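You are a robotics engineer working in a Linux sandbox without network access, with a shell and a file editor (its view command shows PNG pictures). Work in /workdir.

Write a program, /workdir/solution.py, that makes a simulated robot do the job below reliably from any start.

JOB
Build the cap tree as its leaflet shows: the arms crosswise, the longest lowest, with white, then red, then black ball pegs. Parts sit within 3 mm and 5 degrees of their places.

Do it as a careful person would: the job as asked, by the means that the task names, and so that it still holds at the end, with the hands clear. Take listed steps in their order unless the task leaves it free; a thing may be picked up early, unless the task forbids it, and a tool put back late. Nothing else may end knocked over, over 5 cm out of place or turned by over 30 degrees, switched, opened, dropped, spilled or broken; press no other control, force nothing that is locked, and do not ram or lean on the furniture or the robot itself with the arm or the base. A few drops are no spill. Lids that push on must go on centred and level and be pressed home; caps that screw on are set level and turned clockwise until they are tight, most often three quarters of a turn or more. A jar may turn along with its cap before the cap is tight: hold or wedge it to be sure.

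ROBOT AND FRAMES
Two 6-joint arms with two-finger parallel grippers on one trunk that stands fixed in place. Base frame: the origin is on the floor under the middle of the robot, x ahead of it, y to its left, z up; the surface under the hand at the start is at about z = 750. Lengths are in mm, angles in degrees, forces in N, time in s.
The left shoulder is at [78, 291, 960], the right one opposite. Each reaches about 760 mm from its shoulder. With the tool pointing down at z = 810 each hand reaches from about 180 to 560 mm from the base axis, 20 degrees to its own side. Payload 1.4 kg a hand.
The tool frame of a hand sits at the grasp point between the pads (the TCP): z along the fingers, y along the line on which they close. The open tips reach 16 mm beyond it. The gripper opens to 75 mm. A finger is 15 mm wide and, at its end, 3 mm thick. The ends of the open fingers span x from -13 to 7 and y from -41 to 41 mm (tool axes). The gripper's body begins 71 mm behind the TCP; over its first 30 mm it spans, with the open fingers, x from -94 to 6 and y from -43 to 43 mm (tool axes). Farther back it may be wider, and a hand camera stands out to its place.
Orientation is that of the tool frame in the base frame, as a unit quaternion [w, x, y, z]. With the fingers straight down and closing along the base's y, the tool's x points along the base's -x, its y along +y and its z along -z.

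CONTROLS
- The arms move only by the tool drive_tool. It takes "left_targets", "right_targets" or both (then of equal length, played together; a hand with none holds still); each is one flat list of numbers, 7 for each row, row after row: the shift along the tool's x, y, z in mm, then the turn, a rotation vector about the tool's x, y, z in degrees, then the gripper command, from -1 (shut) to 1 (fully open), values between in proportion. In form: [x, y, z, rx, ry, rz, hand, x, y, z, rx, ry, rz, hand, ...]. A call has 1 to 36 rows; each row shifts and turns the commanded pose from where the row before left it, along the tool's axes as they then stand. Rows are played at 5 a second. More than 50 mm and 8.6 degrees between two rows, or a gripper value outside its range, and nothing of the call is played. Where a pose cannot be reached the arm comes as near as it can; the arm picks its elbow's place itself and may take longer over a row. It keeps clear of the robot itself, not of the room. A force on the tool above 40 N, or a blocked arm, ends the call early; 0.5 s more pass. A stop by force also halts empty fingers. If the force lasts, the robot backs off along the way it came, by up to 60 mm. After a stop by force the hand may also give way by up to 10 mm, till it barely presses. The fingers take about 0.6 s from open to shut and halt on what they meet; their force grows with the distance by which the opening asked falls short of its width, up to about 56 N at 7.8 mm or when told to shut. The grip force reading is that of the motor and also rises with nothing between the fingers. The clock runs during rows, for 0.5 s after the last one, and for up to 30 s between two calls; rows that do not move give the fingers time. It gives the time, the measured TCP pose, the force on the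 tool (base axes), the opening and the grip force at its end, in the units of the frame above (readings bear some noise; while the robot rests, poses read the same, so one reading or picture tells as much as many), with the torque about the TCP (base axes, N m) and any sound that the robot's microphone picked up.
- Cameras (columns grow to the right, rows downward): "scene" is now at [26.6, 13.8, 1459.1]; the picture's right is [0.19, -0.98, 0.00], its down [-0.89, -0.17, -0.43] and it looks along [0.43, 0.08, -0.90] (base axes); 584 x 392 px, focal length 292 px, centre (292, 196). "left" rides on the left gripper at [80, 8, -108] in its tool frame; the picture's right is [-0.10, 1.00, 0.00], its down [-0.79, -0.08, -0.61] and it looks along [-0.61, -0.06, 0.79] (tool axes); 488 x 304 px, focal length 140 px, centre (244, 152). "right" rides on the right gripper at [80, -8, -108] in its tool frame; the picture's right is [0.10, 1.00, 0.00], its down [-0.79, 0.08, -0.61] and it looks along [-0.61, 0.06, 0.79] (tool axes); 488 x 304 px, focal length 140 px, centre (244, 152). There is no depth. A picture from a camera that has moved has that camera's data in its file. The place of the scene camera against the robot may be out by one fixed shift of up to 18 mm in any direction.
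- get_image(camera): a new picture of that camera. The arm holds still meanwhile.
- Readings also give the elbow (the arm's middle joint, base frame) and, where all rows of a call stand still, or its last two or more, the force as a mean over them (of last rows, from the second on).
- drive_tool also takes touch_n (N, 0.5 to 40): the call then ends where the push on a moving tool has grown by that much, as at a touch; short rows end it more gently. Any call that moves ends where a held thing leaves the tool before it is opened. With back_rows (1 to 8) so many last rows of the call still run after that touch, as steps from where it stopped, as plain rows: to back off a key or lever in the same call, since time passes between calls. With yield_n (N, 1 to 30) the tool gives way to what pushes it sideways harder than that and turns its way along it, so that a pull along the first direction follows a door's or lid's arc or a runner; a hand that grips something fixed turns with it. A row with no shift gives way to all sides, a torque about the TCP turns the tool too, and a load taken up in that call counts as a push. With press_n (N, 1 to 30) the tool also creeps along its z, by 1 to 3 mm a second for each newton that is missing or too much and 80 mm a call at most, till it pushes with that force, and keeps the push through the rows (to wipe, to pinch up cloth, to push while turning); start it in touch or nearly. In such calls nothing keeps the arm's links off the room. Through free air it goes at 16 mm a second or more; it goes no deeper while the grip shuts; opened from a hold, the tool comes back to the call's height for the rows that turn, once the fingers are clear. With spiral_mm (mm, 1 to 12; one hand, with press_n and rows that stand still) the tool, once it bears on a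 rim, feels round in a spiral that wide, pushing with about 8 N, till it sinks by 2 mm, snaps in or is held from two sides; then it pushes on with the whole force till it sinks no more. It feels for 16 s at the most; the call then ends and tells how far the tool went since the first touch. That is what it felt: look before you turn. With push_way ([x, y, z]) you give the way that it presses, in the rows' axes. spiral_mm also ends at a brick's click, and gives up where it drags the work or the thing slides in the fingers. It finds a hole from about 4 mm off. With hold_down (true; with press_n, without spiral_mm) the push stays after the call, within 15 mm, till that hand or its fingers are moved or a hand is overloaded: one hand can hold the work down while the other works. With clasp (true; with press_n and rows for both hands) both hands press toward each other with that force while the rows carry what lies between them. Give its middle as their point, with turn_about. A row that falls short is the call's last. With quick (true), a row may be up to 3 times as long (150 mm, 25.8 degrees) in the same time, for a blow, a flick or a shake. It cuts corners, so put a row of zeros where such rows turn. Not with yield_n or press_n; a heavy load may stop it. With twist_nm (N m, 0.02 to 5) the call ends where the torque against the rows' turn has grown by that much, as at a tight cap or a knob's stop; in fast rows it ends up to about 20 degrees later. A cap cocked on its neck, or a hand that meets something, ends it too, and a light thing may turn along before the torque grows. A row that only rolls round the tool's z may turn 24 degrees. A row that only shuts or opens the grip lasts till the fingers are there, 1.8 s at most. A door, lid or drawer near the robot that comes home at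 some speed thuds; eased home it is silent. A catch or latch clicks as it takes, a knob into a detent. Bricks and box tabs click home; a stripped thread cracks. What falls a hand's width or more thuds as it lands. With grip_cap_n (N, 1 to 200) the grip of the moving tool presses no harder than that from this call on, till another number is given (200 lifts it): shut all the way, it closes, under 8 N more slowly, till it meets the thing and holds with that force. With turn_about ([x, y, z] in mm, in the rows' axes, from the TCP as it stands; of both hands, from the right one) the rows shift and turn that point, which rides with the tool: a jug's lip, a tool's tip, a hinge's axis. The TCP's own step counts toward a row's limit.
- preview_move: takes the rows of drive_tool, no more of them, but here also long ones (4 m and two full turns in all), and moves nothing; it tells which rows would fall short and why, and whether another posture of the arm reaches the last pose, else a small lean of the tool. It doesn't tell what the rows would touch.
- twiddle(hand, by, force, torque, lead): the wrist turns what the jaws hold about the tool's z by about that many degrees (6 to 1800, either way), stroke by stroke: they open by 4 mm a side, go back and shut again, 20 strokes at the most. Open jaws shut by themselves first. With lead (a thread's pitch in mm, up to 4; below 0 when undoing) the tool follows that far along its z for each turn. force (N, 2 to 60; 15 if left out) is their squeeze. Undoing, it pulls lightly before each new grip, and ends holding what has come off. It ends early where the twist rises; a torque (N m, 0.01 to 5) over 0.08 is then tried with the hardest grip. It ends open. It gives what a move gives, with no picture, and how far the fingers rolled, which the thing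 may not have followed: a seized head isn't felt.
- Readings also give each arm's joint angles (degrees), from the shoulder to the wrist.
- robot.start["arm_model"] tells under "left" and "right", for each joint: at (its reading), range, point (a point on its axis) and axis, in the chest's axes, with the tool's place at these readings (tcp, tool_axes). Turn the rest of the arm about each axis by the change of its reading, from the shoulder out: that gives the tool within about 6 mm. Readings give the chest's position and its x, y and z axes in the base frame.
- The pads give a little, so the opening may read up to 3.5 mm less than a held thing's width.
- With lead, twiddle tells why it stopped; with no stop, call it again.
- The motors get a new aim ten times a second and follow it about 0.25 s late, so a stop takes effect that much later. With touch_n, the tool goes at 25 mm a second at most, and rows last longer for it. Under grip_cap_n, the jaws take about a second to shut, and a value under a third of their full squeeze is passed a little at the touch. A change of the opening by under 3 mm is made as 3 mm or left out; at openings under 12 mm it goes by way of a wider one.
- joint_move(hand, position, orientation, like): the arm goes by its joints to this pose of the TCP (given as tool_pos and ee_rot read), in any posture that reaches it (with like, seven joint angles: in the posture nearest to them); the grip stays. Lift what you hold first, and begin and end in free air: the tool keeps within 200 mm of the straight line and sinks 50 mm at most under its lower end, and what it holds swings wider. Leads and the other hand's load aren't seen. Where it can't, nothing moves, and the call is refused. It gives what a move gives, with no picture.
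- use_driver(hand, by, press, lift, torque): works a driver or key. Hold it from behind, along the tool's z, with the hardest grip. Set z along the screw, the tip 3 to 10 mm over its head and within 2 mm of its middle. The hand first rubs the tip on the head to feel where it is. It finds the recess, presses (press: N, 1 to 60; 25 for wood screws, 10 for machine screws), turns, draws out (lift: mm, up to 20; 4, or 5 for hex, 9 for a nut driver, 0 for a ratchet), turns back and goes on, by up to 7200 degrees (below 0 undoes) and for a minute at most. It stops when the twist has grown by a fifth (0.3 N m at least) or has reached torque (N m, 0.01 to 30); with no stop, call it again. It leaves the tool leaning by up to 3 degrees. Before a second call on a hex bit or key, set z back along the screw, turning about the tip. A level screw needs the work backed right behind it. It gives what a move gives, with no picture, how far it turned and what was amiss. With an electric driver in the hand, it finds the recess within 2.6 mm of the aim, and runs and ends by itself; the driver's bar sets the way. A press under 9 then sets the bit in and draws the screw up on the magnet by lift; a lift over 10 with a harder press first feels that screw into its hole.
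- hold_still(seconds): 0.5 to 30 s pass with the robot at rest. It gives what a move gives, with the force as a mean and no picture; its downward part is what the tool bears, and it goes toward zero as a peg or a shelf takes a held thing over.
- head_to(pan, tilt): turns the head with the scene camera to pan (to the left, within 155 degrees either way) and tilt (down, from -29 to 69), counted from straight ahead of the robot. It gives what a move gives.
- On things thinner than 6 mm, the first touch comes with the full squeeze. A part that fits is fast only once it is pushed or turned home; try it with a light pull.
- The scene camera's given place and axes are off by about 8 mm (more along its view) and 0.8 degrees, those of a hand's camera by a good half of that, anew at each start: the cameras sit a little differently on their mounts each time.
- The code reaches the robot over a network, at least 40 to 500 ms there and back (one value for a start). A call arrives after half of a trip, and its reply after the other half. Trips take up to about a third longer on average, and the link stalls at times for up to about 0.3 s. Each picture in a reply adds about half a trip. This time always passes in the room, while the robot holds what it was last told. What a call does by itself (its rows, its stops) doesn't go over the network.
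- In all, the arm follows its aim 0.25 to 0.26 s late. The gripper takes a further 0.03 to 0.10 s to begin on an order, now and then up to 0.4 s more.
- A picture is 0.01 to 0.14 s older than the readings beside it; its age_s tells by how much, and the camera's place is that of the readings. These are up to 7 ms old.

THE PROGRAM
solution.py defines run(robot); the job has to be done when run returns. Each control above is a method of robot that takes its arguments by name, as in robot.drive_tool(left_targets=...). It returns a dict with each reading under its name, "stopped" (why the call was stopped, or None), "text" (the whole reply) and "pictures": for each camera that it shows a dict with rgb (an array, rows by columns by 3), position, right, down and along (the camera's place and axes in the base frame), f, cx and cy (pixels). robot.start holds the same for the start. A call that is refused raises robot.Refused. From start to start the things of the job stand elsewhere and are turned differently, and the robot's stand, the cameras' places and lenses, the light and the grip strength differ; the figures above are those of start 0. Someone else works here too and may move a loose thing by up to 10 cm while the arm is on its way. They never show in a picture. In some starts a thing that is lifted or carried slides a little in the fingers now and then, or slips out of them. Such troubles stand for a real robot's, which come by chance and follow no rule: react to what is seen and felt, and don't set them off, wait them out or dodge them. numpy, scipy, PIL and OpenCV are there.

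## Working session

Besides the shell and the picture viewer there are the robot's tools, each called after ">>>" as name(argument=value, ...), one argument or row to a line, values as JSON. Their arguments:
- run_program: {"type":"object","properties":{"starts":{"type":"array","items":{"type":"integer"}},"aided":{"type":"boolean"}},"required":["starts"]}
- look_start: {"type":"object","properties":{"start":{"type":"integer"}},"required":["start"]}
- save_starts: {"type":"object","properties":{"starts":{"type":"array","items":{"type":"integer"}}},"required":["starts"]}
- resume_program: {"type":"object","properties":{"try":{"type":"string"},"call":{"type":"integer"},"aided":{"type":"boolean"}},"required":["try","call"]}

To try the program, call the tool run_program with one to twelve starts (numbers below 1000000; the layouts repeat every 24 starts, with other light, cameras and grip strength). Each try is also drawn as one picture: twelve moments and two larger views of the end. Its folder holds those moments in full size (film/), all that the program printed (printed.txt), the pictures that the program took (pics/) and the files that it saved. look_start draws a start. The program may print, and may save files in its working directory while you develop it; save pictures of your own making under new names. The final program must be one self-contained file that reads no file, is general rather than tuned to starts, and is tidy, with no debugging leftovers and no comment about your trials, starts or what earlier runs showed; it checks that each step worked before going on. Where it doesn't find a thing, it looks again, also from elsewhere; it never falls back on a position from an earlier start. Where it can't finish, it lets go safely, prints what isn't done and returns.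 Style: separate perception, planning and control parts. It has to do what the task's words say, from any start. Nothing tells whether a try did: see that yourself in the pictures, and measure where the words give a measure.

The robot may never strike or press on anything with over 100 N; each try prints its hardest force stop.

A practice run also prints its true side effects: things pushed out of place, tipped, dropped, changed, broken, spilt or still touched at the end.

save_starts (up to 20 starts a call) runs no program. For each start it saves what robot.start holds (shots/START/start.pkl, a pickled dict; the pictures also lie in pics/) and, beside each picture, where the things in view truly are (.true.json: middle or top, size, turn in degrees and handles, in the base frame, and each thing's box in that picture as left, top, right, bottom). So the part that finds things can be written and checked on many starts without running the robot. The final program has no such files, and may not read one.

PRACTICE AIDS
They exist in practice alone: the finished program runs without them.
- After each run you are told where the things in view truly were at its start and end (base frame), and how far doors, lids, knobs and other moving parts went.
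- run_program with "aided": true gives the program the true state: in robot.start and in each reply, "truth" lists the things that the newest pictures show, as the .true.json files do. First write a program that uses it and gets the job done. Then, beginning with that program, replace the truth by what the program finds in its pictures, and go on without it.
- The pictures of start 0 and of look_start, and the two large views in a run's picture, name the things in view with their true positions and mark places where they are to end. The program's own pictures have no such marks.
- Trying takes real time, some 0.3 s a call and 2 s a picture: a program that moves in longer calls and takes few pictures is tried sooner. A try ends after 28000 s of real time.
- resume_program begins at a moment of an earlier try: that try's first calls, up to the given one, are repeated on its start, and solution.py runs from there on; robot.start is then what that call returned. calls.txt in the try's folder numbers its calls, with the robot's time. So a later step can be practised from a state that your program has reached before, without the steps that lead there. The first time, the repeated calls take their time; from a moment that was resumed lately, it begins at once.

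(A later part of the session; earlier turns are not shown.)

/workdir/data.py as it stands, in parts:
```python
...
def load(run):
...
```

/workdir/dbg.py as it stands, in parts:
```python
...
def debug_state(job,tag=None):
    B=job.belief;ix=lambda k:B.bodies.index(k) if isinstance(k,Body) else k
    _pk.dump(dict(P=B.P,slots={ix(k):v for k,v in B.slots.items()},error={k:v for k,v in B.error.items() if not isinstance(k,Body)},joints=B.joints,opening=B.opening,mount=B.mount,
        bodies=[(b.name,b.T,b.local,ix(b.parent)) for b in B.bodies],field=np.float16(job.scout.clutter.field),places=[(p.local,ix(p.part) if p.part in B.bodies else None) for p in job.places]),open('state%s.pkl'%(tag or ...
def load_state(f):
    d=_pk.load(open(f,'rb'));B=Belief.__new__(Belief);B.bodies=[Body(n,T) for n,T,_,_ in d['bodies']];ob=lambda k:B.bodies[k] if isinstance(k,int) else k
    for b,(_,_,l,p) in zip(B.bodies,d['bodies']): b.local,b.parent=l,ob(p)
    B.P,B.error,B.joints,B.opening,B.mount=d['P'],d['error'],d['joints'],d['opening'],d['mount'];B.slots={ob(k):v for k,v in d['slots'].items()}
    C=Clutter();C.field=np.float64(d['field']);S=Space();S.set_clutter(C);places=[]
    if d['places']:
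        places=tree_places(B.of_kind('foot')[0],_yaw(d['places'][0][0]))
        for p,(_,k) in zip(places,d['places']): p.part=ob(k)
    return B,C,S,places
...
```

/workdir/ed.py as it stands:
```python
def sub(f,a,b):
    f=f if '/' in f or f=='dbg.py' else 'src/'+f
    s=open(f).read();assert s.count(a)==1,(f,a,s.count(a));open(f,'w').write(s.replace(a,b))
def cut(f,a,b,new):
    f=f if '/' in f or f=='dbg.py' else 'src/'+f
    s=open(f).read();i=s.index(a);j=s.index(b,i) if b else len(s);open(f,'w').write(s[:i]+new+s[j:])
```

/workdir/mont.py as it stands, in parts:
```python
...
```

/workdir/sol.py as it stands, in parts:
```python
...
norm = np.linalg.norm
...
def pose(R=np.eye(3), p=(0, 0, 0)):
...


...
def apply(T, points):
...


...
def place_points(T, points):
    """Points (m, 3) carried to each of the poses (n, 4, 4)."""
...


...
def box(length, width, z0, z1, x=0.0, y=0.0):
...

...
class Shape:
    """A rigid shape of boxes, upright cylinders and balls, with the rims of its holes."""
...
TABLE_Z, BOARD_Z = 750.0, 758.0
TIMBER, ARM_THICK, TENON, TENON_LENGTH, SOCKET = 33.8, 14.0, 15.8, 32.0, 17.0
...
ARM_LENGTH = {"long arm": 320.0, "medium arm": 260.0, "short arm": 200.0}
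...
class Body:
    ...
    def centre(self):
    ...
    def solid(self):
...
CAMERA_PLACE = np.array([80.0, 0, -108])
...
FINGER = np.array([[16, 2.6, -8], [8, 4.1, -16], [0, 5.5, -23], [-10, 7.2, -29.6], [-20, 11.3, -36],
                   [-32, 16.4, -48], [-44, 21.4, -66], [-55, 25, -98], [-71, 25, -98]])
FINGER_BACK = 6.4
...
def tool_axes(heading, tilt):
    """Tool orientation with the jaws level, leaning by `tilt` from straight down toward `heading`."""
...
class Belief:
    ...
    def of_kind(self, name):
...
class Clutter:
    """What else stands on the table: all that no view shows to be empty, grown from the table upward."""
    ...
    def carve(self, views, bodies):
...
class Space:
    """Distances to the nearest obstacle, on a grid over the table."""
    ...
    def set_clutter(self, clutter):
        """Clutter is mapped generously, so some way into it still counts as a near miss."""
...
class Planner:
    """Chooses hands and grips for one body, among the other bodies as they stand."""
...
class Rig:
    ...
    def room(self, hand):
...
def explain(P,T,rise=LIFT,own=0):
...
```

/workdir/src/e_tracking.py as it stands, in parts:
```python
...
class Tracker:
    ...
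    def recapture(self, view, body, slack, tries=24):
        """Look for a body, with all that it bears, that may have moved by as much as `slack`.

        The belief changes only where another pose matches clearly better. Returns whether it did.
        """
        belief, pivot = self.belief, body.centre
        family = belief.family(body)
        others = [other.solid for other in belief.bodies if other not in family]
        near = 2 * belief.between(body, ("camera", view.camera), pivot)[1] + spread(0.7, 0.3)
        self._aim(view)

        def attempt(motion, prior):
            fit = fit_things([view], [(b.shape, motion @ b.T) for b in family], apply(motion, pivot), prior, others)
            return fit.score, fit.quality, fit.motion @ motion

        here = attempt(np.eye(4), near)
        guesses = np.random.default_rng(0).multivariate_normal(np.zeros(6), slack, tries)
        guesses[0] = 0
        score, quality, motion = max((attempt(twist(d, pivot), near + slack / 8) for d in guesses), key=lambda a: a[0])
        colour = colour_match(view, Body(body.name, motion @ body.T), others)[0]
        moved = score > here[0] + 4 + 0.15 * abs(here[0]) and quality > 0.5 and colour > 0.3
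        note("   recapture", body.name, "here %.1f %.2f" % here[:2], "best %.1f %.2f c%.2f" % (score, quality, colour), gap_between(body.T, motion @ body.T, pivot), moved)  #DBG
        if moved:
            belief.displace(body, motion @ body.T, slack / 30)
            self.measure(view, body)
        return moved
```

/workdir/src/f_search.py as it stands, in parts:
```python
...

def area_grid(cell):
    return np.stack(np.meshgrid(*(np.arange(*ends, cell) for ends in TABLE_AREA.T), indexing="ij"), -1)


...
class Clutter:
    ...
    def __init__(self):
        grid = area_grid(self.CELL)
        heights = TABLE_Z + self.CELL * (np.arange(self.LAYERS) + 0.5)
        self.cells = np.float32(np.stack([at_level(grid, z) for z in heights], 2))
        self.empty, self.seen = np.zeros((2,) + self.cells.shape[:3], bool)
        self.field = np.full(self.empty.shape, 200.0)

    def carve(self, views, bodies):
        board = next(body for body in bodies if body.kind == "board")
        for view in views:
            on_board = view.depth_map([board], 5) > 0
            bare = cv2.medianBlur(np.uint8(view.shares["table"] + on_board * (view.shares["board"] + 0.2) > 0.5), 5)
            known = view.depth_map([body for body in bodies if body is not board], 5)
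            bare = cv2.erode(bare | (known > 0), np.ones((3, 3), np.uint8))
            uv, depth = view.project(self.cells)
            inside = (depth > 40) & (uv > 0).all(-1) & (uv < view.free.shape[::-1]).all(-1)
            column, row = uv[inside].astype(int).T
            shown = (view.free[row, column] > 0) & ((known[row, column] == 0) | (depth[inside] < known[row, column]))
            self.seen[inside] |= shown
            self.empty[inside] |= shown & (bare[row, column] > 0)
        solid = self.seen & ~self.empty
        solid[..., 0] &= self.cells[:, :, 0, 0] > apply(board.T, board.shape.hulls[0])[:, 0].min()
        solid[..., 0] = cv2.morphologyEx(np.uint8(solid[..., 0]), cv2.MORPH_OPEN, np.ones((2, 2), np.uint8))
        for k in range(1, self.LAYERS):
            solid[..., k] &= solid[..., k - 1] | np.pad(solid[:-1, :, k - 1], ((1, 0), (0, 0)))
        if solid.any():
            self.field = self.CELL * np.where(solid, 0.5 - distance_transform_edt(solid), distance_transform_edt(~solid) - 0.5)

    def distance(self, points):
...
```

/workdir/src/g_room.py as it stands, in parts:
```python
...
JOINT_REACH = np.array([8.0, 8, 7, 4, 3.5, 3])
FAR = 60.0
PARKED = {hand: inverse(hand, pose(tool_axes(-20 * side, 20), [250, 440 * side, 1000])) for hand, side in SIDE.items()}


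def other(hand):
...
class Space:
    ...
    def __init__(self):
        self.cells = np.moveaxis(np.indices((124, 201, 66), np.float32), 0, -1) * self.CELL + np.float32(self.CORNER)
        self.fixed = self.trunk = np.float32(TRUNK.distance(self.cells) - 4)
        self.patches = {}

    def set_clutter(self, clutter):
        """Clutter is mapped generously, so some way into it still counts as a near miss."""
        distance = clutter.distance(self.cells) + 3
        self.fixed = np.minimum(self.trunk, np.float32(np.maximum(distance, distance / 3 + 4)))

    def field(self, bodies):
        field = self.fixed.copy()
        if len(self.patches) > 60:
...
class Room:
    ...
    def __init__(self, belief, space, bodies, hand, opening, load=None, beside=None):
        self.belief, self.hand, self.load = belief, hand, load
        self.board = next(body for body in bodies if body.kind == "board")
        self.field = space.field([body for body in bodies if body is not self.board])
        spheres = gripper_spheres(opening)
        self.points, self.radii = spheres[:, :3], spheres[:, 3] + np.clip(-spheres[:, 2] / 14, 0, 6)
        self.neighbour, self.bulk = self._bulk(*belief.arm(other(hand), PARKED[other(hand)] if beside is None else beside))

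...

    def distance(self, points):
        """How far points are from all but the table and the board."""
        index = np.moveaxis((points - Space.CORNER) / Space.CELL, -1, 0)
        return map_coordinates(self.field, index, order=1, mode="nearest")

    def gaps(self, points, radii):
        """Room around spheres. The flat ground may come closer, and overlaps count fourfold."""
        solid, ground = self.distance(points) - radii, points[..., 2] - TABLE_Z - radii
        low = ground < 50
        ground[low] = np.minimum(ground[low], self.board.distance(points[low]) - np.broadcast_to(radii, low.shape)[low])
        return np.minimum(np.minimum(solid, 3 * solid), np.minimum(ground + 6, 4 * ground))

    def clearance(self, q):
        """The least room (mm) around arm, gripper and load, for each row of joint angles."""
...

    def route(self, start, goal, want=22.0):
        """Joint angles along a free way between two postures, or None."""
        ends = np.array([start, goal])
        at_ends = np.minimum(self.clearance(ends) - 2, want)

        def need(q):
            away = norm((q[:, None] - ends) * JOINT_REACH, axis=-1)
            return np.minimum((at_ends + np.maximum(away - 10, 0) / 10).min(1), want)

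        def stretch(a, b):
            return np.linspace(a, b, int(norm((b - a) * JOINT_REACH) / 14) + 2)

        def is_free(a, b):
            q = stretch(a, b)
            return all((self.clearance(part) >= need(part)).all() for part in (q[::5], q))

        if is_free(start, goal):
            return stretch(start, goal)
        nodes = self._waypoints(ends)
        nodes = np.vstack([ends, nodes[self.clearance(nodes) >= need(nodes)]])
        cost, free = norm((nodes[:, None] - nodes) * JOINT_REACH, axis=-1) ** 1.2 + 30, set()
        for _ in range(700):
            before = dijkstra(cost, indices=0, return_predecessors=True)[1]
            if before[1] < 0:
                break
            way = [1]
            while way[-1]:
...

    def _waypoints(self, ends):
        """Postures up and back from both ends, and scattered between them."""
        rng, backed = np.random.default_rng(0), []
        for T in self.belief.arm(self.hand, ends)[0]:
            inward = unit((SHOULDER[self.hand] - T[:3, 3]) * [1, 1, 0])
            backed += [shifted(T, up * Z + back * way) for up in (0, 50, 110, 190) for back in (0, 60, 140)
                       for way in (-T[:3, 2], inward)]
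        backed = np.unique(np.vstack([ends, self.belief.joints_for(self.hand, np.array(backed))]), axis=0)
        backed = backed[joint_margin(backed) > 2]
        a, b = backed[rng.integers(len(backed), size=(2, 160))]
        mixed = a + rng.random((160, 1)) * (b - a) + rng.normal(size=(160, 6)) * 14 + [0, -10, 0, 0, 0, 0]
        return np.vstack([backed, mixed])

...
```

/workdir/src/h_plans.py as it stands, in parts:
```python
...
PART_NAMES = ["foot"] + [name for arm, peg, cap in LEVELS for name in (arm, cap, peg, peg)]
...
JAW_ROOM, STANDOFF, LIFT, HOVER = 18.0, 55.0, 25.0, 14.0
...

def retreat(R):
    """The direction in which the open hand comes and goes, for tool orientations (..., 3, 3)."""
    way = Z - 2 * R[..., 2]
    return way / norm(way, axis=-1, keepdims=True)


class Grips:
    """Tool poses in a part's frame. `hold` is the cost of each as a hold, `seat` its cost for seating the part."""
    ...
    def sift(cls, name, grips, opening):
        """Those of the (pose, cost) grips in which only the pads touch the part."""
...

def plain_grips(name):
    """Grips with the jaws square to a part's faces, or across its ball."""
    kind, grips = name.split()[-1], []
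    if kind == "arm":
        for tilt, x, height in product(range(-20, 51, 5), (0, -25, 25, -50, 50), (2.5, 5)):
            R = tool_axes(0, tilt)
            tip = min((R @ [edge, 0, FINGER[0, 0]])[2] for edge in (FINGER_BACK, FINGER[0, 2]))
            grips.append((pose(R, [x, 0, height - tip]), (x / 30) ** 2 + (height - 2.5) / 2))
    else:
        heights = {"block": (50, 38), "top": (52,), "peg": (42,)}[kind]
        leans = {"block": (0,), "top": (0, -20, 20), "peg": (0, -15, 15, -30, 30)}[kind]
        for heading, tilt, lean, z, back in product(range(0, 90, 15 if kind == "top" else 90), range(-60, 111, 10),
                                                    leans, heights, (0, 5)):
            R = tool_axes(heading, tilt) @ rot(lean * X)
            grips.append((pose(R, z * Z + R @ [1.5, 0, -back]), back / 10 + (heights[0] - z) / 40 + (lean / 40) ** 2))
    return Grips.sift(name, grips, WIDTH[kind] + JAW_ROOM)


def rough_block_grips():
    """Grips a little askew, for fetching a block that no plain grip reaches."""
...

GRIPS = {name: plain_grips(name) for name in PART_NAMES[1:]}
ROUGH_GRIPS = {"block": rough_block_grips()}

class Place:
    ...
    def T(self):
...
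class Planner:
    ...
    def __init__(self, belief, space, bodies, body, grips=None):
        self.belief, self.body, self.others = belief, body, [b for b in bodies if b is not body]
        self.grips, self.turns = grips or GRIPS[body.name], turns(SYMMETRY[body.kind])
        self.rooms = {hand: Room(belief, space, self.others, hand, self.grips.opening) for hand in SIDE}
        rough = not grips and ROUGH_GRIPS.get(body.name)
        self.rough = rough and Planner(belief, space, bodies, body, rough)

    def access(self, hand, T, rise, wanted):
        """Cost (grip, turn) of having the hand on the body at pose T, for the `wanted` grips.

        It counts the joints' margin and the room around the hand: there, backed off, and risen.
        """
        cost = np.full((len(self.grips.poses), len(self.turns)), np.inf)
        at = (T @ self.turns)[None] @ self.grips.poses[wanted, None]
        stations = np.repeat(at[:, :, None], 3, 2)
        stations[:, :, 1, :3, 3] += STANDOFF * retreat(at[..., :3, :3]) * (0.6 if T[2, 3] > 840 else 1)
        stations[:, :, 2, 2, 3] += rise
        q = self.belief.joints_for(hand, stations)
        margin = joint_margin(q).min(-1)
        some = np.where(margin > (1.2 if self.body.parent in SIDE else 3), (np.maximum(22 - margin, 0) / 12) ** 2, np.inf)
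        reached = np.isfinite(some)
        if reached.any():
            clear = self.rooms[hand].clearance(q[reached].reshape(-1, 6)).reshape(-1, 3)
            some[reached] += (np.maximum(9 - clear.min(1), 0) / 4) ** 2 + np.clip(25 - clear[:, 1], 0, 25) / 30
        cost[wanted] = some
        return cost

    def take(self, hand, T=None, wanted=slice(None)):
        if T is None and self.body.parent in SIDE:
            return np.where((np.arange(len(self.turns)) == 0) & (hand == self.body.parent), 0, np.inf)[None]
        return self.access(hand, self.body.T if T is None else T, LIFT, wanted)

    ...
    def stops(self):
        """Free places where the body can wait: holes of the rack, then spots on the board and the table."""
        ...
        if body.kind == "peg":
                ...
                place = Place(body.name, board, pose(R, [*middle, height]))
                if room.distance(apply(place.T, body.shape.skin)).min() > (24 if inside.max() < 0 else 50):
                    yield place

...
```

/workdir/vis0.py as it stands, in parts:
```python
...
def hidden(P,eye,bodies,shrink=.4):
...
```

```bash
cd /workdir && cp -r src old/src_ctx4 && cat > e1.py <<'E'
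from ed import *
# ---- clutter
sub('f_search.py','''        if solid.any():
            self.field = self.CELL * np.where(solid, 0.5 - distance_transform_edt(solid), distance_transform_edt(~solid) - 0.5)
''','''        self._box_in(solid)
        if solid.any():
            depth, distance = distance_transform_edt(solid), distance_transform_edt(~solid)
            self.field = self.CELL * np.where(solid, 0.5 - depth, distance - 0.5)

    def _box_in(self, solid):
        """A broad, low heap may lie in a clear box, which no picture shows: leave room for one."""
        heights = solid.sum(2) * self.CELL
        heaps = cv2.morphologyEx(np.uint8(heights > 20), cv2.MORPH_OPEN, np.ones((6, 6), np.uint8))
        count, labels, bounds, _ = cv2.connectedComponentsWithStats(heaps)
        near, side, top = (round(margin / self.CELL) for margin in CLEAR_BOX)
        for k in range(1, count):
            y, x, across, along = bounds[k, :4]
            if min(across, along) * self.CELL > 150 and np.median(heights[labels == k]) < 200:
                solid[max(x - near, 0):x + along, max(y - side, 0):y + across + side, :top] = True
''')
sub('f_search.py','''

def area_grid(cell):''','''# How far a clear box may stand out from its contents, toward the robot and sideways, and its height.
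CLEAR_BOX = (88.0, 62.0, 112.0)


def area_grid(cell):''')
# ---- rough grips for arms
sub('h_plans.py','''        for tilt, x, height in product(range(-20, 51, 5), (0, -25, 25, -50, 50), (2.5, 5)):
            R = tool_axes(0, tilt)
            tip = min((R @ [edge, 0, FINGER[0, 0]])[2] for edge in (FINGER_BACK, FINGER[0, 2]))
            grips.append((pose(R, [x, 0, height - tip]), (x / 30) ** 2 + (height - 2.5) / 2))
''','''        for tilt, x, height in product(range(-20, 51, 5), (0, -25, 25, -50, 50), (2.5, 5)):
            grips.append((arm_grip(tilt, x, height), (x / 30) ** 2 + (height - 2.5) / 2))
''')
sub('h_plans.py','''def plain_grips(name):''','''def arm_grip(tilt, x, height):
    """Across an arm, `x` from its middle, with the fingertips at that height over its underside."""
    R = tool_axes(0, tilt)
    tip = min((R @ [edge, 0, FINGER[0, 0]])[2] for edge in (FINGER_BACK, FINGER[0, 2]))
    return pose(R, [x, 0, height - tip])


def plain_grips(name):''')
sub('h_plans.py','''GRIPS = {name: plain_grips(name) for name in PART_NAMES[1:]}
ROUGH_GRIPS = {"block": rough_block_grips()}''','''def rough_arm_grips(name):
    """Grips far from the middle, for fetching an arm whose middle is out of reach."""
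    offsets = [x for x in range(-120, 121, 20) if 40 < abs(x) < ARM_LENGTH[name] / 2 - 15]
    grips = [(arm_grip(tilt, x, 2.5), (x / 80) ** 2) for tilt, x in product(range(-40, 61, 10), offsets)]
    return Grips.sift(name, grips, TIMBER + JAW_ROOM)


GRIPS = {name: plain_grips(name) for name in PART_NAMES[1:]}
ROUGH_GRIPS = {"block": rough_block_grips(), **{name: rough_arm_grips(name) for name in ARM_LENGTH}}''')
# ---- shunning and sight
sub('g_room.py','''        self.patches = {}

''','''        self.patches, self.shunned = {}, []

    def aversion(self, hand, T):
        """A cost for tool poses (..., 4, 4) near those at which this hand has had trouble."""
        cost = np.zeros(T.shape[:-2])
        for S in (S for name, S in self.shunned if name == hand):
            apart = norm(T[..., :3, 3] - S[:3, 3], axis=-1) / 70, norm(T[..., :3, :3] - S[:3, :3], axis=(-2, -1)) / 0.7
            cost += 3 * np.exp(-apart[0] ** 2 - apart[1] ** 2)
        return cost

''')
sub('g_room.py','''    def route(self, start, goal, want=22.0):
        """Joint angles along a free way between two postures, or None."""
        ends = np.array([start, goal])''','''    def hidden(self, point, tools):
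        """Which of the tool poses (n, 4, 4) put something between the hand's camera and the point."""
        eyes = place_points(tools, CAMERA_PLACE[None])
        beam = point + np.linspace(0.25, 0.9, 12)[:, None] * (eyes - point)
        return self.distance(beam).min(1) < 4

    def route(self, start, goal):
        """Joint angles along a free way between two postures, or None."""
        ways = (self._route(start, goal, want, seed) for seed, want in enumerate((22, 16, 11)))
        return next((way for way in ways if way is not None), None)

    def _route(self, start, goal, want, seed):
        ends = np.array([start, goal])''')
sub('g_room.py','np.maximum(away - 10, 0) / 10).min(1), want)','np.maximum(away - 10, 0) * want / 220).min(1), want)')
sub('g_room.py','nodes = self._waypoints(ends)','nodes = self._waypoints(ends, np.random.default_rng(seed))')
sub('g_room.py','def _waypoints(self, ends):','def _waypoints(self, ends, rng):')
sub('g_room.py','rng, backed = np.random.default_rng(0), []','backed = []')
sub('h_plans.py','''        self.belief, self.body, self.others = belief, body, [b for b in bodies if b is not body]
''','''        self.belief, self.space, self.body, self.others = belief, space, body, [b for b in bodies if b is not body]
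''')
sub('h_plans.py','''        It counts the joints' margin and the room around the hand: there, backed off, and risen.
''','''        It counts the joints' margin and the room around the hand (there, backed off, and risen),
        whether the hand's camera has the body in sight, and earlier trouble in such a posture.
''')
sub('h_plans.py','''            clear = self.rooms[hand].clearance(q[reached].reshape(-1, 6)).reshape(-1, 3)
            some[reached] += (np.maximum(9 - clear.min(1), 0) / 4) ** 2 + np.clip(25 - clear[:, 1], 0, 25) / 30
''','''            room = self.rooms[hand]
            clear = room.clearance(q[reached].reshape(-1, 6)).reshape(-1, 3)
            some[reached] += (np.maximum(9 - clear.min(1), 0) / 4) ** 2 + np.clip(25 - clear[:, 1], 0, 25) / 30
            some[reached] += self.space.aversion(hand, at[reached])
            middle = apply(T, self.body.shape.centre)
            some[reached] += 1.5 * sum(room.hidden(middle, stations[reached][:, k]) for k in (0, 1))
''')
sub('h_plans.py','''        return self.access(hand, self.body.T if T is None else T, LIFT, wanted)''','''        T = self.body.T if T is None else T
        return self.access(hand, T, lift_from(T), wanted)''')
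sub('h_plans.py','''STANDOFF * retreat(at[..., :3, :3]) * (0.6 if T[2, 3] > 840 else 1)''','''STANDOFF * retreat(at[..., :3, :3]) * (0.6 if aloft(T) else 1)''')
sub('h_plans.py','''def retreat(R):''','''def aloft(T):
    return T[2, 3] > BOARD_Z + 75


def lift_from(T):
    """How far a part at this pose must rise to be free."""
    return TENON_LENGTH + 8 if aloft(T) else LIFT


def retreat(R):''')
# ---- recapture
sub('e_tracking.py','''        moved = score > here[0] + 4 + 0.15 * abs(here[0]) and quality > 0.5 and colour > 0.3''',
'''        moved = score > here[0] + 4 + 0.15 * abs(here[0]) and quality > max(0.5, here[1] + 0.08) and colour > 0.3''')
E
python3 e1.py && python3 build.py && export OMP_NUM_THREADS=1 && cat data.py && (python3 t6.py 0 1 2 3 4 5 > o1.txt 2>&1 & python3 t6.py 6 7 8 9 10 11 > o2.txt 2>&1; wait; cat o1.txt o2.txt)
```

```text
import pickle,glob
from sol import *
def load(run):
    start,log=pickle.load(open(run+'/log.pkl','rb'))
    T={}
    for t in truth_of(start)+[t for l in log for t in l[3]]:
        if 'size' in t: T[(t['name'],tuple(np.round(np.array(t['centre'])/8)))]=t
    L=[]
    for t in T.values():
        if not any(o['name']==t['name'] and norm(np.array(o['centre'])-t['centre'])<15 for o in L): L.append(t)
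    return start,log,L
RUNS=sorted(glob.glob('/workdir/runs/012_start*'))
24 14 2+5s minmerit 0.67 
26 14 2+7s minmerit 0.57 
28 14 2+5s minmerit 0.61 
29 14 2+7s minmerit 0.61 
34 14 2+6s minmerit 0.65 
36 14 2+6s minmerit 0.65 
38 14 2+8s minmerit 0.66 
39 14 2+7s minmerit 0.55 
41 14 2+9s minmerit 0.62 black peg [ 5.3 -5.6  4.6] dy0 tilt 49/0 m0.62
43 14 2+6s minmerit 0.61 
44 14 2+5s minmerit 0.65 
46 14 2+9s minmerit 0.57 block [ -34.6 -298.6  -38.5] dy9 tilt 89/0 m0.57
```

```bash
cd /workdir && export OMP_NUM_THREADS=1 && (python3 t7.py 24 26 28 29 34 36 > o1.txt 2>&1 & python3 t7.py 38 39 41 43 44 46 > o2.txt 2>&1; wait; cat o1.txt o2.txt)
```

```text
{'long arm': 142, 'block': 61, 'white peg': 170, 'medium arm': 144, 'red peg': 170, 'short arm': 148, 'top': 582, 'black peg': 170, 'r': 1306}
24 yaw   7 20/24 6s la 0.3 bb 0.0 wp 0.0 wp 0.0 ma 0.3 bb 5.0E rp 2.4 rp 2.5 sa 3.4 tt 0.5 bp 1.4 bp 4.6
   early block [545.4 109.2 800. ] 3.6 0s left 51.8 [480.6 175.7 758. ] tilt 0
26 yaw   1 19/54 4s la 0.3 bb 5.0E wp 0.8 wp 0.0 ma 1.3 bb 1.7 rp 0.0 rp 0.8 sa 2.1 tt 1.8 bp 0.8 bp 4.5
   early block [636.8  92.5 800. ] 3.5 0s left 51.8 [358.9 -19.5 758. ] tilt 0
28 yaw -78 19/19 5s la 0.2 bb 0.1 wp 0.3 wp 0.0 ma 1.1 bb 0.2 rp 0.0 rp 4.5 sa 5.2 tt 2.8 bp 4.1 bp 0.5
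29 yaw   3 59/63 6s la 0.2 bb 0.0 wp 1.0 wp 0.0 ma 40.0 bb 7.1E rp 1.1 rp 0.4 sa 5.9E tt 0.5 bp 0.2 bp 2.1
   early block [577.6 -78.1 768.3] 6.9 1s right 63.8 [ 280.5 -341.4  750.1] tilt 0
   early short arm [366.  204.  764.9] 4.4 0s left 51.8 [410.2 328.8 758.1] tilt 0
34 yaw   4 16/19 5s la 0.3 bb 0.0 wp 0.1 wp 0.0 ma 2.8 bb 0.0 rp 1.8 rp 0.0 sa 5.1 tt 0.1 bp 5.0 bp 0.5
36 yaw -79 26/27 5s la 0.3 bb 1.3 wp 0.0 wp 0.0 ma 0.8 bb 6.9E rp 0.8 rp 5.0E sa 7.0E tt 1.2 bp 2.4 bp 0.8
   early block [ 658.1 -141.6  800.1] 6.0 1s right 51.8 [ 418.7 -384.   750.1] tilt 0
   early red peg [ 525.  -118.4  802.1] 3.0 0s right 55.4 [ 379.7 -188.5  760.1] tilt 0
   early short arm [516.7 192.2 764.9] 5.5 0s left 51.8 [597.1 111.5 758.1] tilt 0
{'long arm': 142, 'block': 61, 'white peg': 170, 'medium arm': 144, 'red peg': 170, 'short arm': 148, 'top': 582, 'black peg': 170, 'r': 1306}
38 yaw   2 34/65 5s la 0.4 bb 4.1 wp 1.3 wp 0.0 ma 2.9 bb 9.0E rp 0.2 rp 0.2 sa 1.8 tt 4.7 bp 0.2 bp 8.8
   early block [686.3 110.5 788.5] 40.0 1s
39 yaw   4 22/25 5s la 0.3 bb 0.9 wp 0.2 wp 0.0 ma 0.5 bb 11.3E rp 0.0 rp 0.0 sa 2.5 tt 4.0 bp 0.3 bp 1.6
   early block [625.7  96.3 768.2] 14.7 1s right 63.8 [ 282.6 -328.3  766.9] tilt 90
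41 yaw  -4 60/67 5s la 0.2 bb 0.0 wp 0.5 wp 0.0 ma 40.0 bb 8.8E rp 0.0 rp 0.6 sa 5.7 tt 0.5 bp 1.3 bp 2.2
   early block [672.3  15.6 791. ] 11.2 1s right 63.8 [ 417.  -481.4  766.9] tilt 90
43 yaw  88 14/18 4s la 0.3 bb 0.7 wp 0.0 wp 0.0 ma 2.2 bb 0.4 rp 0.9 rp 0.0 sa 7.5E tt 0.5 bp 0.8 bp 0.2
   early short arm [460.8 149.6 765.4] 6.4 0s right 51.8 [ 389.7 -512.4  750.1] tilt 0
44 yaw   0 12/13 5s la 0.3 bb 0.1 wp 0.2 wp 0.0 ma 0.7 bb 0.0 rp 4.0 rp 0.0 sa 5.8 tt 0.1 bp 0.0 bp 1.0
46 yaw -18 22/23 4s la 0.2 bb 0.1 wp 0.0 wp 0.8 ma 4.9 bb 4.1 rp 0.0 rp 5.2 sa 2.3 tt 1.8 bp 2.4 bp 0.6
```

View /workdir/v/a6.png

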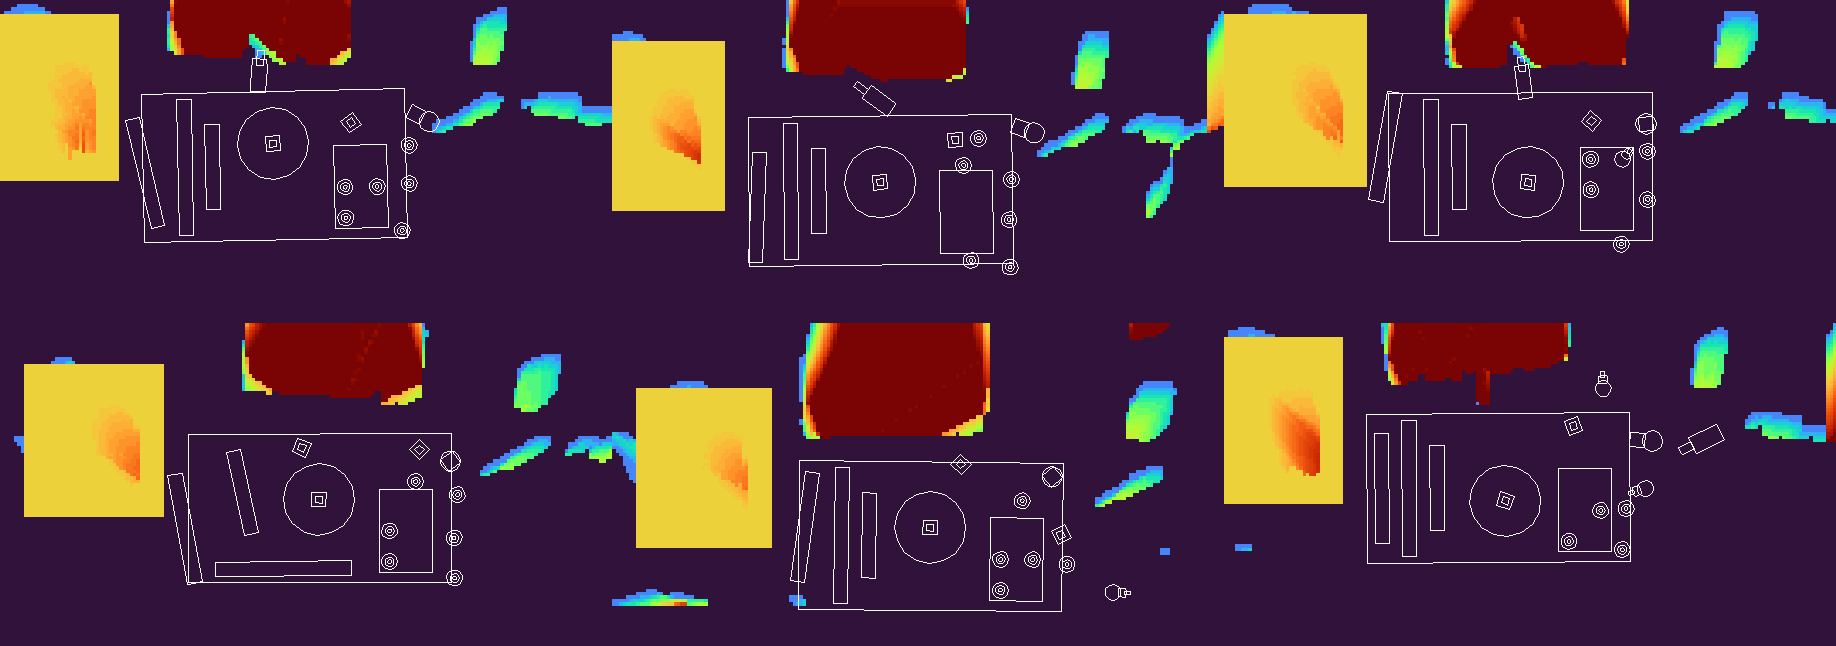

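```bash
cd /workdir && export OMP_NUM_THREADS=1 && cat > t18.py <<'E'
from data import *
import sys
S=Space();lid=pickle.load(open('v/lid.pkl','rb'))
for n,name in (('29','medium arm'),('41','medium arm'),('38','block')):
    B,C=pickle.load(open('v/state%s.pkl'%n,'rb'));S.set_clutter(C)
    b=max(B.of_kind(name),key=lambda b:b.centre[0]);P=Planner(B,S,B.bodies,b);print(n,b.centre,b.T[:3,0],b.axis,'lid',lid[n][2][:3,3])
    explain(P,b.T);explain(P.rough,b.T)
E
python3 t18.py; python3 - <<'E'
import json,glob
for s in (5,17):
    f=glob.glob('/workdir/shots/%d/pics/*scene.true.json'%s)
    T=json.load(open(f[0]));T=T if isinstance(T,list) else T['things']
    for t in T:
        if any(k in t['name'] for k in('box','lid','medium','board')): print(s,{k:v for k,v in t.items() if k not in('box',)})
E
```

```text
29 [390.2 421.2 757.4] [1.  0.1 0. ] [-0.  0.  1.] lid [514.4 547.9 750.1]
    left 184.7 tilt 50 z [ 76.   6. -64.] m8 grip@0 [-55  36 -44] gap -45 (board 105, z 841)
    right no reach
    left 149.6 tilt 50 z [ 76.   6. -64.] m6 grip@0 [-69  38 -55] gap -39 (board 115, z 857); link@1 6 gap 7 (long arm 256, z 1061)
    right no reach
41 [514.4 340.  764. ] [ 1.  -0.2  0. ] [-0.   0.2  1. ] lid [611.2 510.6 750. ]
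    left 259.5 tilt 10 z [ 18. -21. -96.] m13 grip@0 [-10  36 -77] gap -55 (board 80, z 848)
    right no reach
    left 162.0 tilt 50 z [ 76. -25. -60.] m23 grip@0 [-69  38 -55] gap -42 (board 107, z 851)
    right no reach
38 [686.3 110.5 788.5] [0.  1.  0.1] [ 0.8 -0.1  0.6] lid [615.3 557.1 750. ]
    left 118.7 tilt 100 z [ 70.   2. -71.] m7 grip@0 [  88   -8 -118] gap -34 (foot -10, z 807)
    right no reach
    left 1.8 tilt 99 z [ 70.  -1. -72.] m8 grip@0 [  88   -8 -118] gap 8 (foot 10, z 816)
    right 874.5 tilt 122 z [ 86.  38. -33.] m5 grip@2 [  88   -8 -118] gap -109 (foot -35, z 771)
5 {'name': 'medium arm', 'centre': [388.0, 432.0, 757.0], 'size': [260.0, 34.0, 14.0], 'yaw': 4.0, 'tilt': 0, 'foot_top_z': [750.0, 764.0]}
5 {'name': 'cap tree board', 'centre': [363.0, 70.0, 761.0], 'size': [620.0, 350.0, 23.0], 'yaw': -90.0, 'tilt': 0, 'foot_top_z': [750.0, 773.0]}
17 {'name': 'medium arm', 'centre': [516.0, 337.0, 764.0], 'size': [260.0, 34.0, 14.0], 'yaw': -10.0, 'tilt': 10, 'foot_top_z': [750.0, 778.0]}
17 {'name': 'cap tree board', 'centre': [467.0, 20.0, 761.0], 'size': [620.0, 350.0, 23.0], 'yaw': -90.0, 'tilt': 0, 'foot_top_z': [750.0, 773.0]}
17 {'name': 'box lid', 'centre': [613.0, 508.0, 850.0], 'size': [233.0, 367.0, 15.0], 'yaw': -88.0, 'tilt': 0, 'foot_top_z': [842.0, 858.0]}
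```

```bash
cd /workdir && export OMP_NUM_THREADS=1 && cat > t16.py <<'E'
from data import *
out=pickle.load(open('v/lid.pkl','rb'))
Clutter._box_in=lambda s,x:None
g=area_grid(8.0)
for n,(views,bodies,T) in out.items():
    C=Clutter();C.carve(views,bodies);h=(C.field<0).sum(2)*8;r=[]
    for thr in (20,60,90):
        c,lab,st,_=cv2.connectedComponentsWithStats(cv2.morphologyEx(np.uint8(h>thr),cv2.MORPH_OPEN,np.ones((6,6),np.uint8)))
        for k in range(1,c):
            p=g[lab==k];lo=p.min(0)-4
            if norm(p.mean(0)-T[:2,3])<150: r.append(np.int32(lo-(T[:2,3]-[183,116])))
    print(n,np.int32(T[:2,3]),'%.0f'%np.degrees(np.arctan2(T[1,0],T[0,0])),*r, np.int32((T[:3,3]-bodies[0].T[:3,3])[:2]))
E
python3 t16.py; python3 - <<'E'
from sol import *
from mont import mont
import cv2
ims=[cv2.resize(cv2.imread('/workdir/shots/%d/pics/000_scene.png'%s)[0:260,0:330],None,fx=2.6,fy=2.6,interpolation=cv2.INTER_CUBIC) for s in (5,17)]
cv2.imwrite('v/a.png',np.hstack(ims))
E
```

```text
24 [520 612] 2 [78 51] [142  51] [182  75] [149 487]
26 [616 553] 2 [70 54] [78 54] [102  54] [144 492]
28 [617 550] 1 [77 57] [77 57] [77 57] [152 486]
29 [514 547] 2 [76 44] [84 44] [84 44] [147 488]
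34 [559 466] 2 [95 61] [95 61] [95 61] [145 496]
36 [663 551] 2 [63 48] [71 48] [87 48] [151 503]
38 [615 557] 2 [87 58] [87 58] [87 58] [145 483]
39 [554 577] 3 [76 54] [84 54] [100  54] [142 489]
41 [611 510] 2 [75 49] [83 49] [83 49] [144 488]
43 [571 455] 2 [99 56] [99 56] [99 56] [147 488]
44 [507 453] 1 [91 66] [99 66] [123  82] [149 483]
46 [616 562] 2 [86 53] [86 53] [86 53] [144 488]
```

View /workdir/v/a.png

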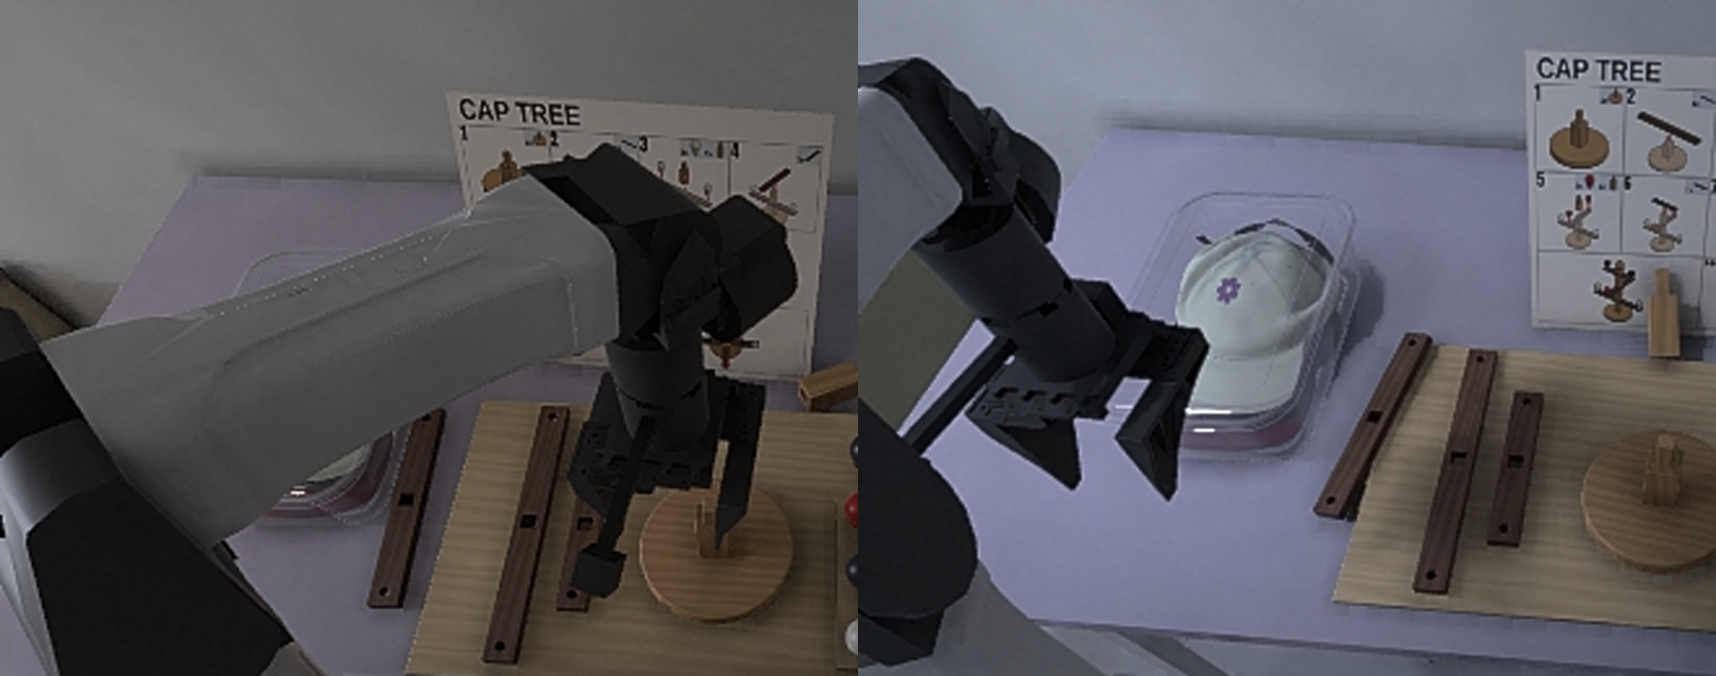

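```bash
cd /workdir && export OMP_NUM_THREADS=1 && cat > e2.py <<'E'
from ed import *
cut('f_search.py','''        self._box_in(solid)
''','''    def distance(self, points):
        index = (points - self.cells''','''        if solid.any():
            depth, distance = distance_transform_edt(solid), distance_transform_edt(~solid)
            self.field = self.CELL * np.where(solid, 0.5 - depth, distance - 0.5)
        self.heaps = list(self._heaps(solid.sum(2) * self.CELL))

    def _heaps(self, heights):
        """The nearest and the farthest corner of each broad, low heap."""
        covered = cv2.morphologyEx(np.uint8(heights > 20), cv2.MORPH_OPEN, np.ones((6, 6), np.uint8))
        count, labels = cv2.connectedComponents(covered)
        for k in range(1, count):
            xy = self.cells[labels == k, 0, :2]
            if np.ptp(xy, axis=0).min() > 140 and np.median(heights[labels == k]) < 200:
                yield xy.min(0) - self.CELL / 2, xy.max(0) + self.CELL / 2

''')
sub('f_search.py','''        self.field = np.full(self.empty.shape, 200.0)
''','''        self.field, self.heaps = np.full(self.empty.shape, 200.0), []
''')
sub('f_search.py','''# How far a clear box may stand out from its contents, toward the robot and sideways, and its height.
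CLEAR_BOX = (88.0, 62.0, 112.0)
''','')
sub('g_room.py','''FAR = 60.0
''','''FAR = 60.0
# A clear box shows only by its contents: how far it stands out from them, its height, and its corners' radius.
BOX_MARGIN, BOX_HEIGHT, BOX_ROUND = np.array([84.0, 56.0]), 114.0, 25.0
''')
sub('g_room.py','''        self.patches, self.shunned = {}, []
''','''        self.patches, self.boxes, self.shunned = {}, [], []
''')
sub('g_room.py','''np.float32(np.maximum(distance, distance / 3 + 4)))
''','''np.float32(np.maximum(distance, distance / 3 + 4)))
        self.boxes = [Shape([box(*(high - low + 2 * (BOX_MARGIN - BOX_ROUND)), TABLE_Z - 50,
                                 TABLE_Z + BOX_HEIGHT - BOX_ROUND, *(low + high) / 2)]) for low, high in clutter.heaps]
''')
sub('g_room.py','''        self.belief, self.hand, self.load = belief, hand, load
''','''        self.belief, self.hand, self.load, self.boxes = belief, hand, load, space.boxes
''')
sub('g_room.py','''        """Room around spheres. The flat ground may come closer, and overlaps count fourfold."""''',
'''        """Room around spheres. The flat ground may come closer, and overlaps count several times.

        Those with the rim of a clear box count less, since its place is only a guess.
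        """''')
sub('g_room.py','''        return np.minimum(np.minimum(solid, 3 * solid), np.minimum(ground + 6, 4 * ground))
''','''        gap = np.minimum(np.minimum(solid, 3 * solid), np.minimum(ground + 6, 4 * ground))
        for core in self.boxes:
            doubtful = core.distance(points) - BOX_ROUND - radii
            gap = np.minimum(gap, np.interp(doubtful, (-45, -25, 0, 12, 500), (-60, -9, 1, 12, 500)))
        return gap
''')
sub('h_plans.py','''    offsets = [x for x in range(-120, 121, 20) if 40 < abs(x) < ARM_LENGTH[name] / 2 - 15]
''','''    offsets = [end * x for end in (1, -1) for x in np.arange(ARM_LENGTH[name] / 2 - 16, 50, -18)]
''')
sub('h_plans.py','product(range(-40, 61, 10), offsets)','product(range(-40, 51, 5), offsets)')
sub('h_plans.py','''                if room.distance(apply(place.T, body.shape.skin)).min() > (24 if inside.max() < 0 else 50):
''','''                if room.around(apply(place.T, body.shape.skin)).min() > (24 if inside.max() < 0 else 50):
''')
sub('g_room.py','''    def gaps(self, points, radii):''','''    def around(self, points):
        """Like `distance`, with the clear boxes."""
        return np.min([self.distance(points)] + [core.distance(points) - BOX_ROUND for core in self.boxes], 0)

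    def gaps(self, points, radii):''')
sub('dbg.py','field=np.float16(job.scout.clutter.field),','field=np.float16(job.scout.clutter.field),heaps=job.scout.clutter.heaps,')
sub('dbg.py',"C.field=np.float64(d['field']);","C.field=np.float64(d['field']);C.heaps=d.get('heaps',[]);")
E
python3 e2.py && python3 build.py && (python3 t6.py 0 1 2 3 4 5 > o1.txt 2>&1 & python3 t6.py 6 7 8 9 10 11 > o2.txt 2>&1; wait); python3 t18.py;  (python3 t7.py 29 34 38 > o1.txt 2>&1 & python3 t7.py 41 43 39 > o2.txt 2>&1; wait; cat o1.txt o2.txt | grep -v "^{")
```

```text
29 [390.2 421.2 757.4] [1.  0.1 0. ] [-0.  0.  1.] lid [514.4 547.9 750.1]
    left 59.2 tilt 50 z [ 76.   6. -64.] m8 grip@0 [-20  28   0] gap -21 (board 79, z 784)
    right no reach
    left 30.7 tilt 50 z [ 76.   6. -64.] m6 grip@1 [  65    0 -121] gap -12 (board 76, z 842); link@1 6 gap 7 (long arm 256, z 1061)
    right no reach
41 [514.4 340.  764. ] [ 1.  -0.2  0. ] [-0.   0.2  1. ] lid [611.2 510.6 750. ]
    left 14.0 tilt 10 z [ 18. -21. -96.] m13 grip@0 [-10  36 -77] gap -5 (board 83, z 850)
    right no reach
    left 9.0 tilt 25 z [ 42. -24. -88.] m14 grip@0 [-10  36 -77] gap -2 (board 75, z 846)
    right no reach
38 [686.3 110.5 788.5] [0.  1.  0.1] [ 0.8 -0.1  0.6] lid [615.3 557.1 750. ]
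    left 118.7 tilt 100 z [ 70.   2. -71.] m7 grip@0 [  88   -8 -118] gap -34 (foot -10, z 807)
    right no reach
    left 1.8 tilt 99 z [ 70.  -1. -72.] m8 grip@0 [  88   -8 -118] gap 8 (foot 10, z 816)
    right 874.5 tilt 122 z [ 86.  38. -33.] m5 grip@2 [  88   -8 -118] gap -109 (foot -35, z 771)
29 yaw   3 57/61 11s la 0.2 bb 0.0 wp 1.0 wp 0.0 ma 38.0E bb 7.1E rp 1.1 rp 0.4 sa 5.9E tt 0.5 bp 0.2 bp 2.1
   early medium arm [390.2 421.2 757.4] 40.0 1s
   early block [577.6 -78.1 768.3] 6.9 1s right 63.8 [ 280.5 -341.4  750.1] tilt 0
   early short arm [366.  204.  764.9] 4.4 0s left 51.8 [410.2 328.8 758.1] tilt 0
34 yaw   4 14/17 9s la 0.3 bb 0.0 wp 0.1 wp 0.0 ma 1.4 bb 0.0 rp 1.8 rp 0.0 sa 5.1 tt 0.1 bp 5.0 bp 0.5
38 yaw   2 34/65 8s la 0.4 bb 4.1 wp 1.3 wp 0.0 ma 2.9 bb 9.0E rp 0.2 rp 0.2 sa 1.8 tt 4.7 bp 0.2 bp 8.8
   early block [686.3 110.5 788.5] 40.0 1s
41 yaw  -4 37/43 10s la 0.2 bb 0.0 wp 0.5 wp 0.0 ma 16.7E bb 8.8E rp 0.0 rp 0.6 sa 5.7 tt 0.5 bp 1.3 bp 2.2
   early medium arm [514.4 340.  764. ] 40.0 1s
   early block [672.3  15.6 791. ] 11.2 1s right 63.8 [ 417.  -481.4  766.9] tilt 90
43 yaw  88 13/18 9s la 0.3 bb 0.7 wp 0.0 wp 0.0 ma 1.6 bb 0.4 rp 0.9 rp 0.0 sa 7.5E tt 0.5 bp 0.8 bp 0.2
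   early short arm [460.8 149.6 765.4] 6.4 1s right 51.8 [ 389.7 -512.4  750.1] tilt 0
39 yaw   4 22/25 9s la 0.3 bb 0.9 wp 0.2 wp 0.0 ma 0.5 bb 11.3E rp 0.0 rp 0.0 sa 2.5 tt 4.0 bp 0.3 bp 1.6
   early block [625.7  96.3 768.2] 14.7 1s right 63.8 [ 282.6 -328.3  766.9] tilt 90
```

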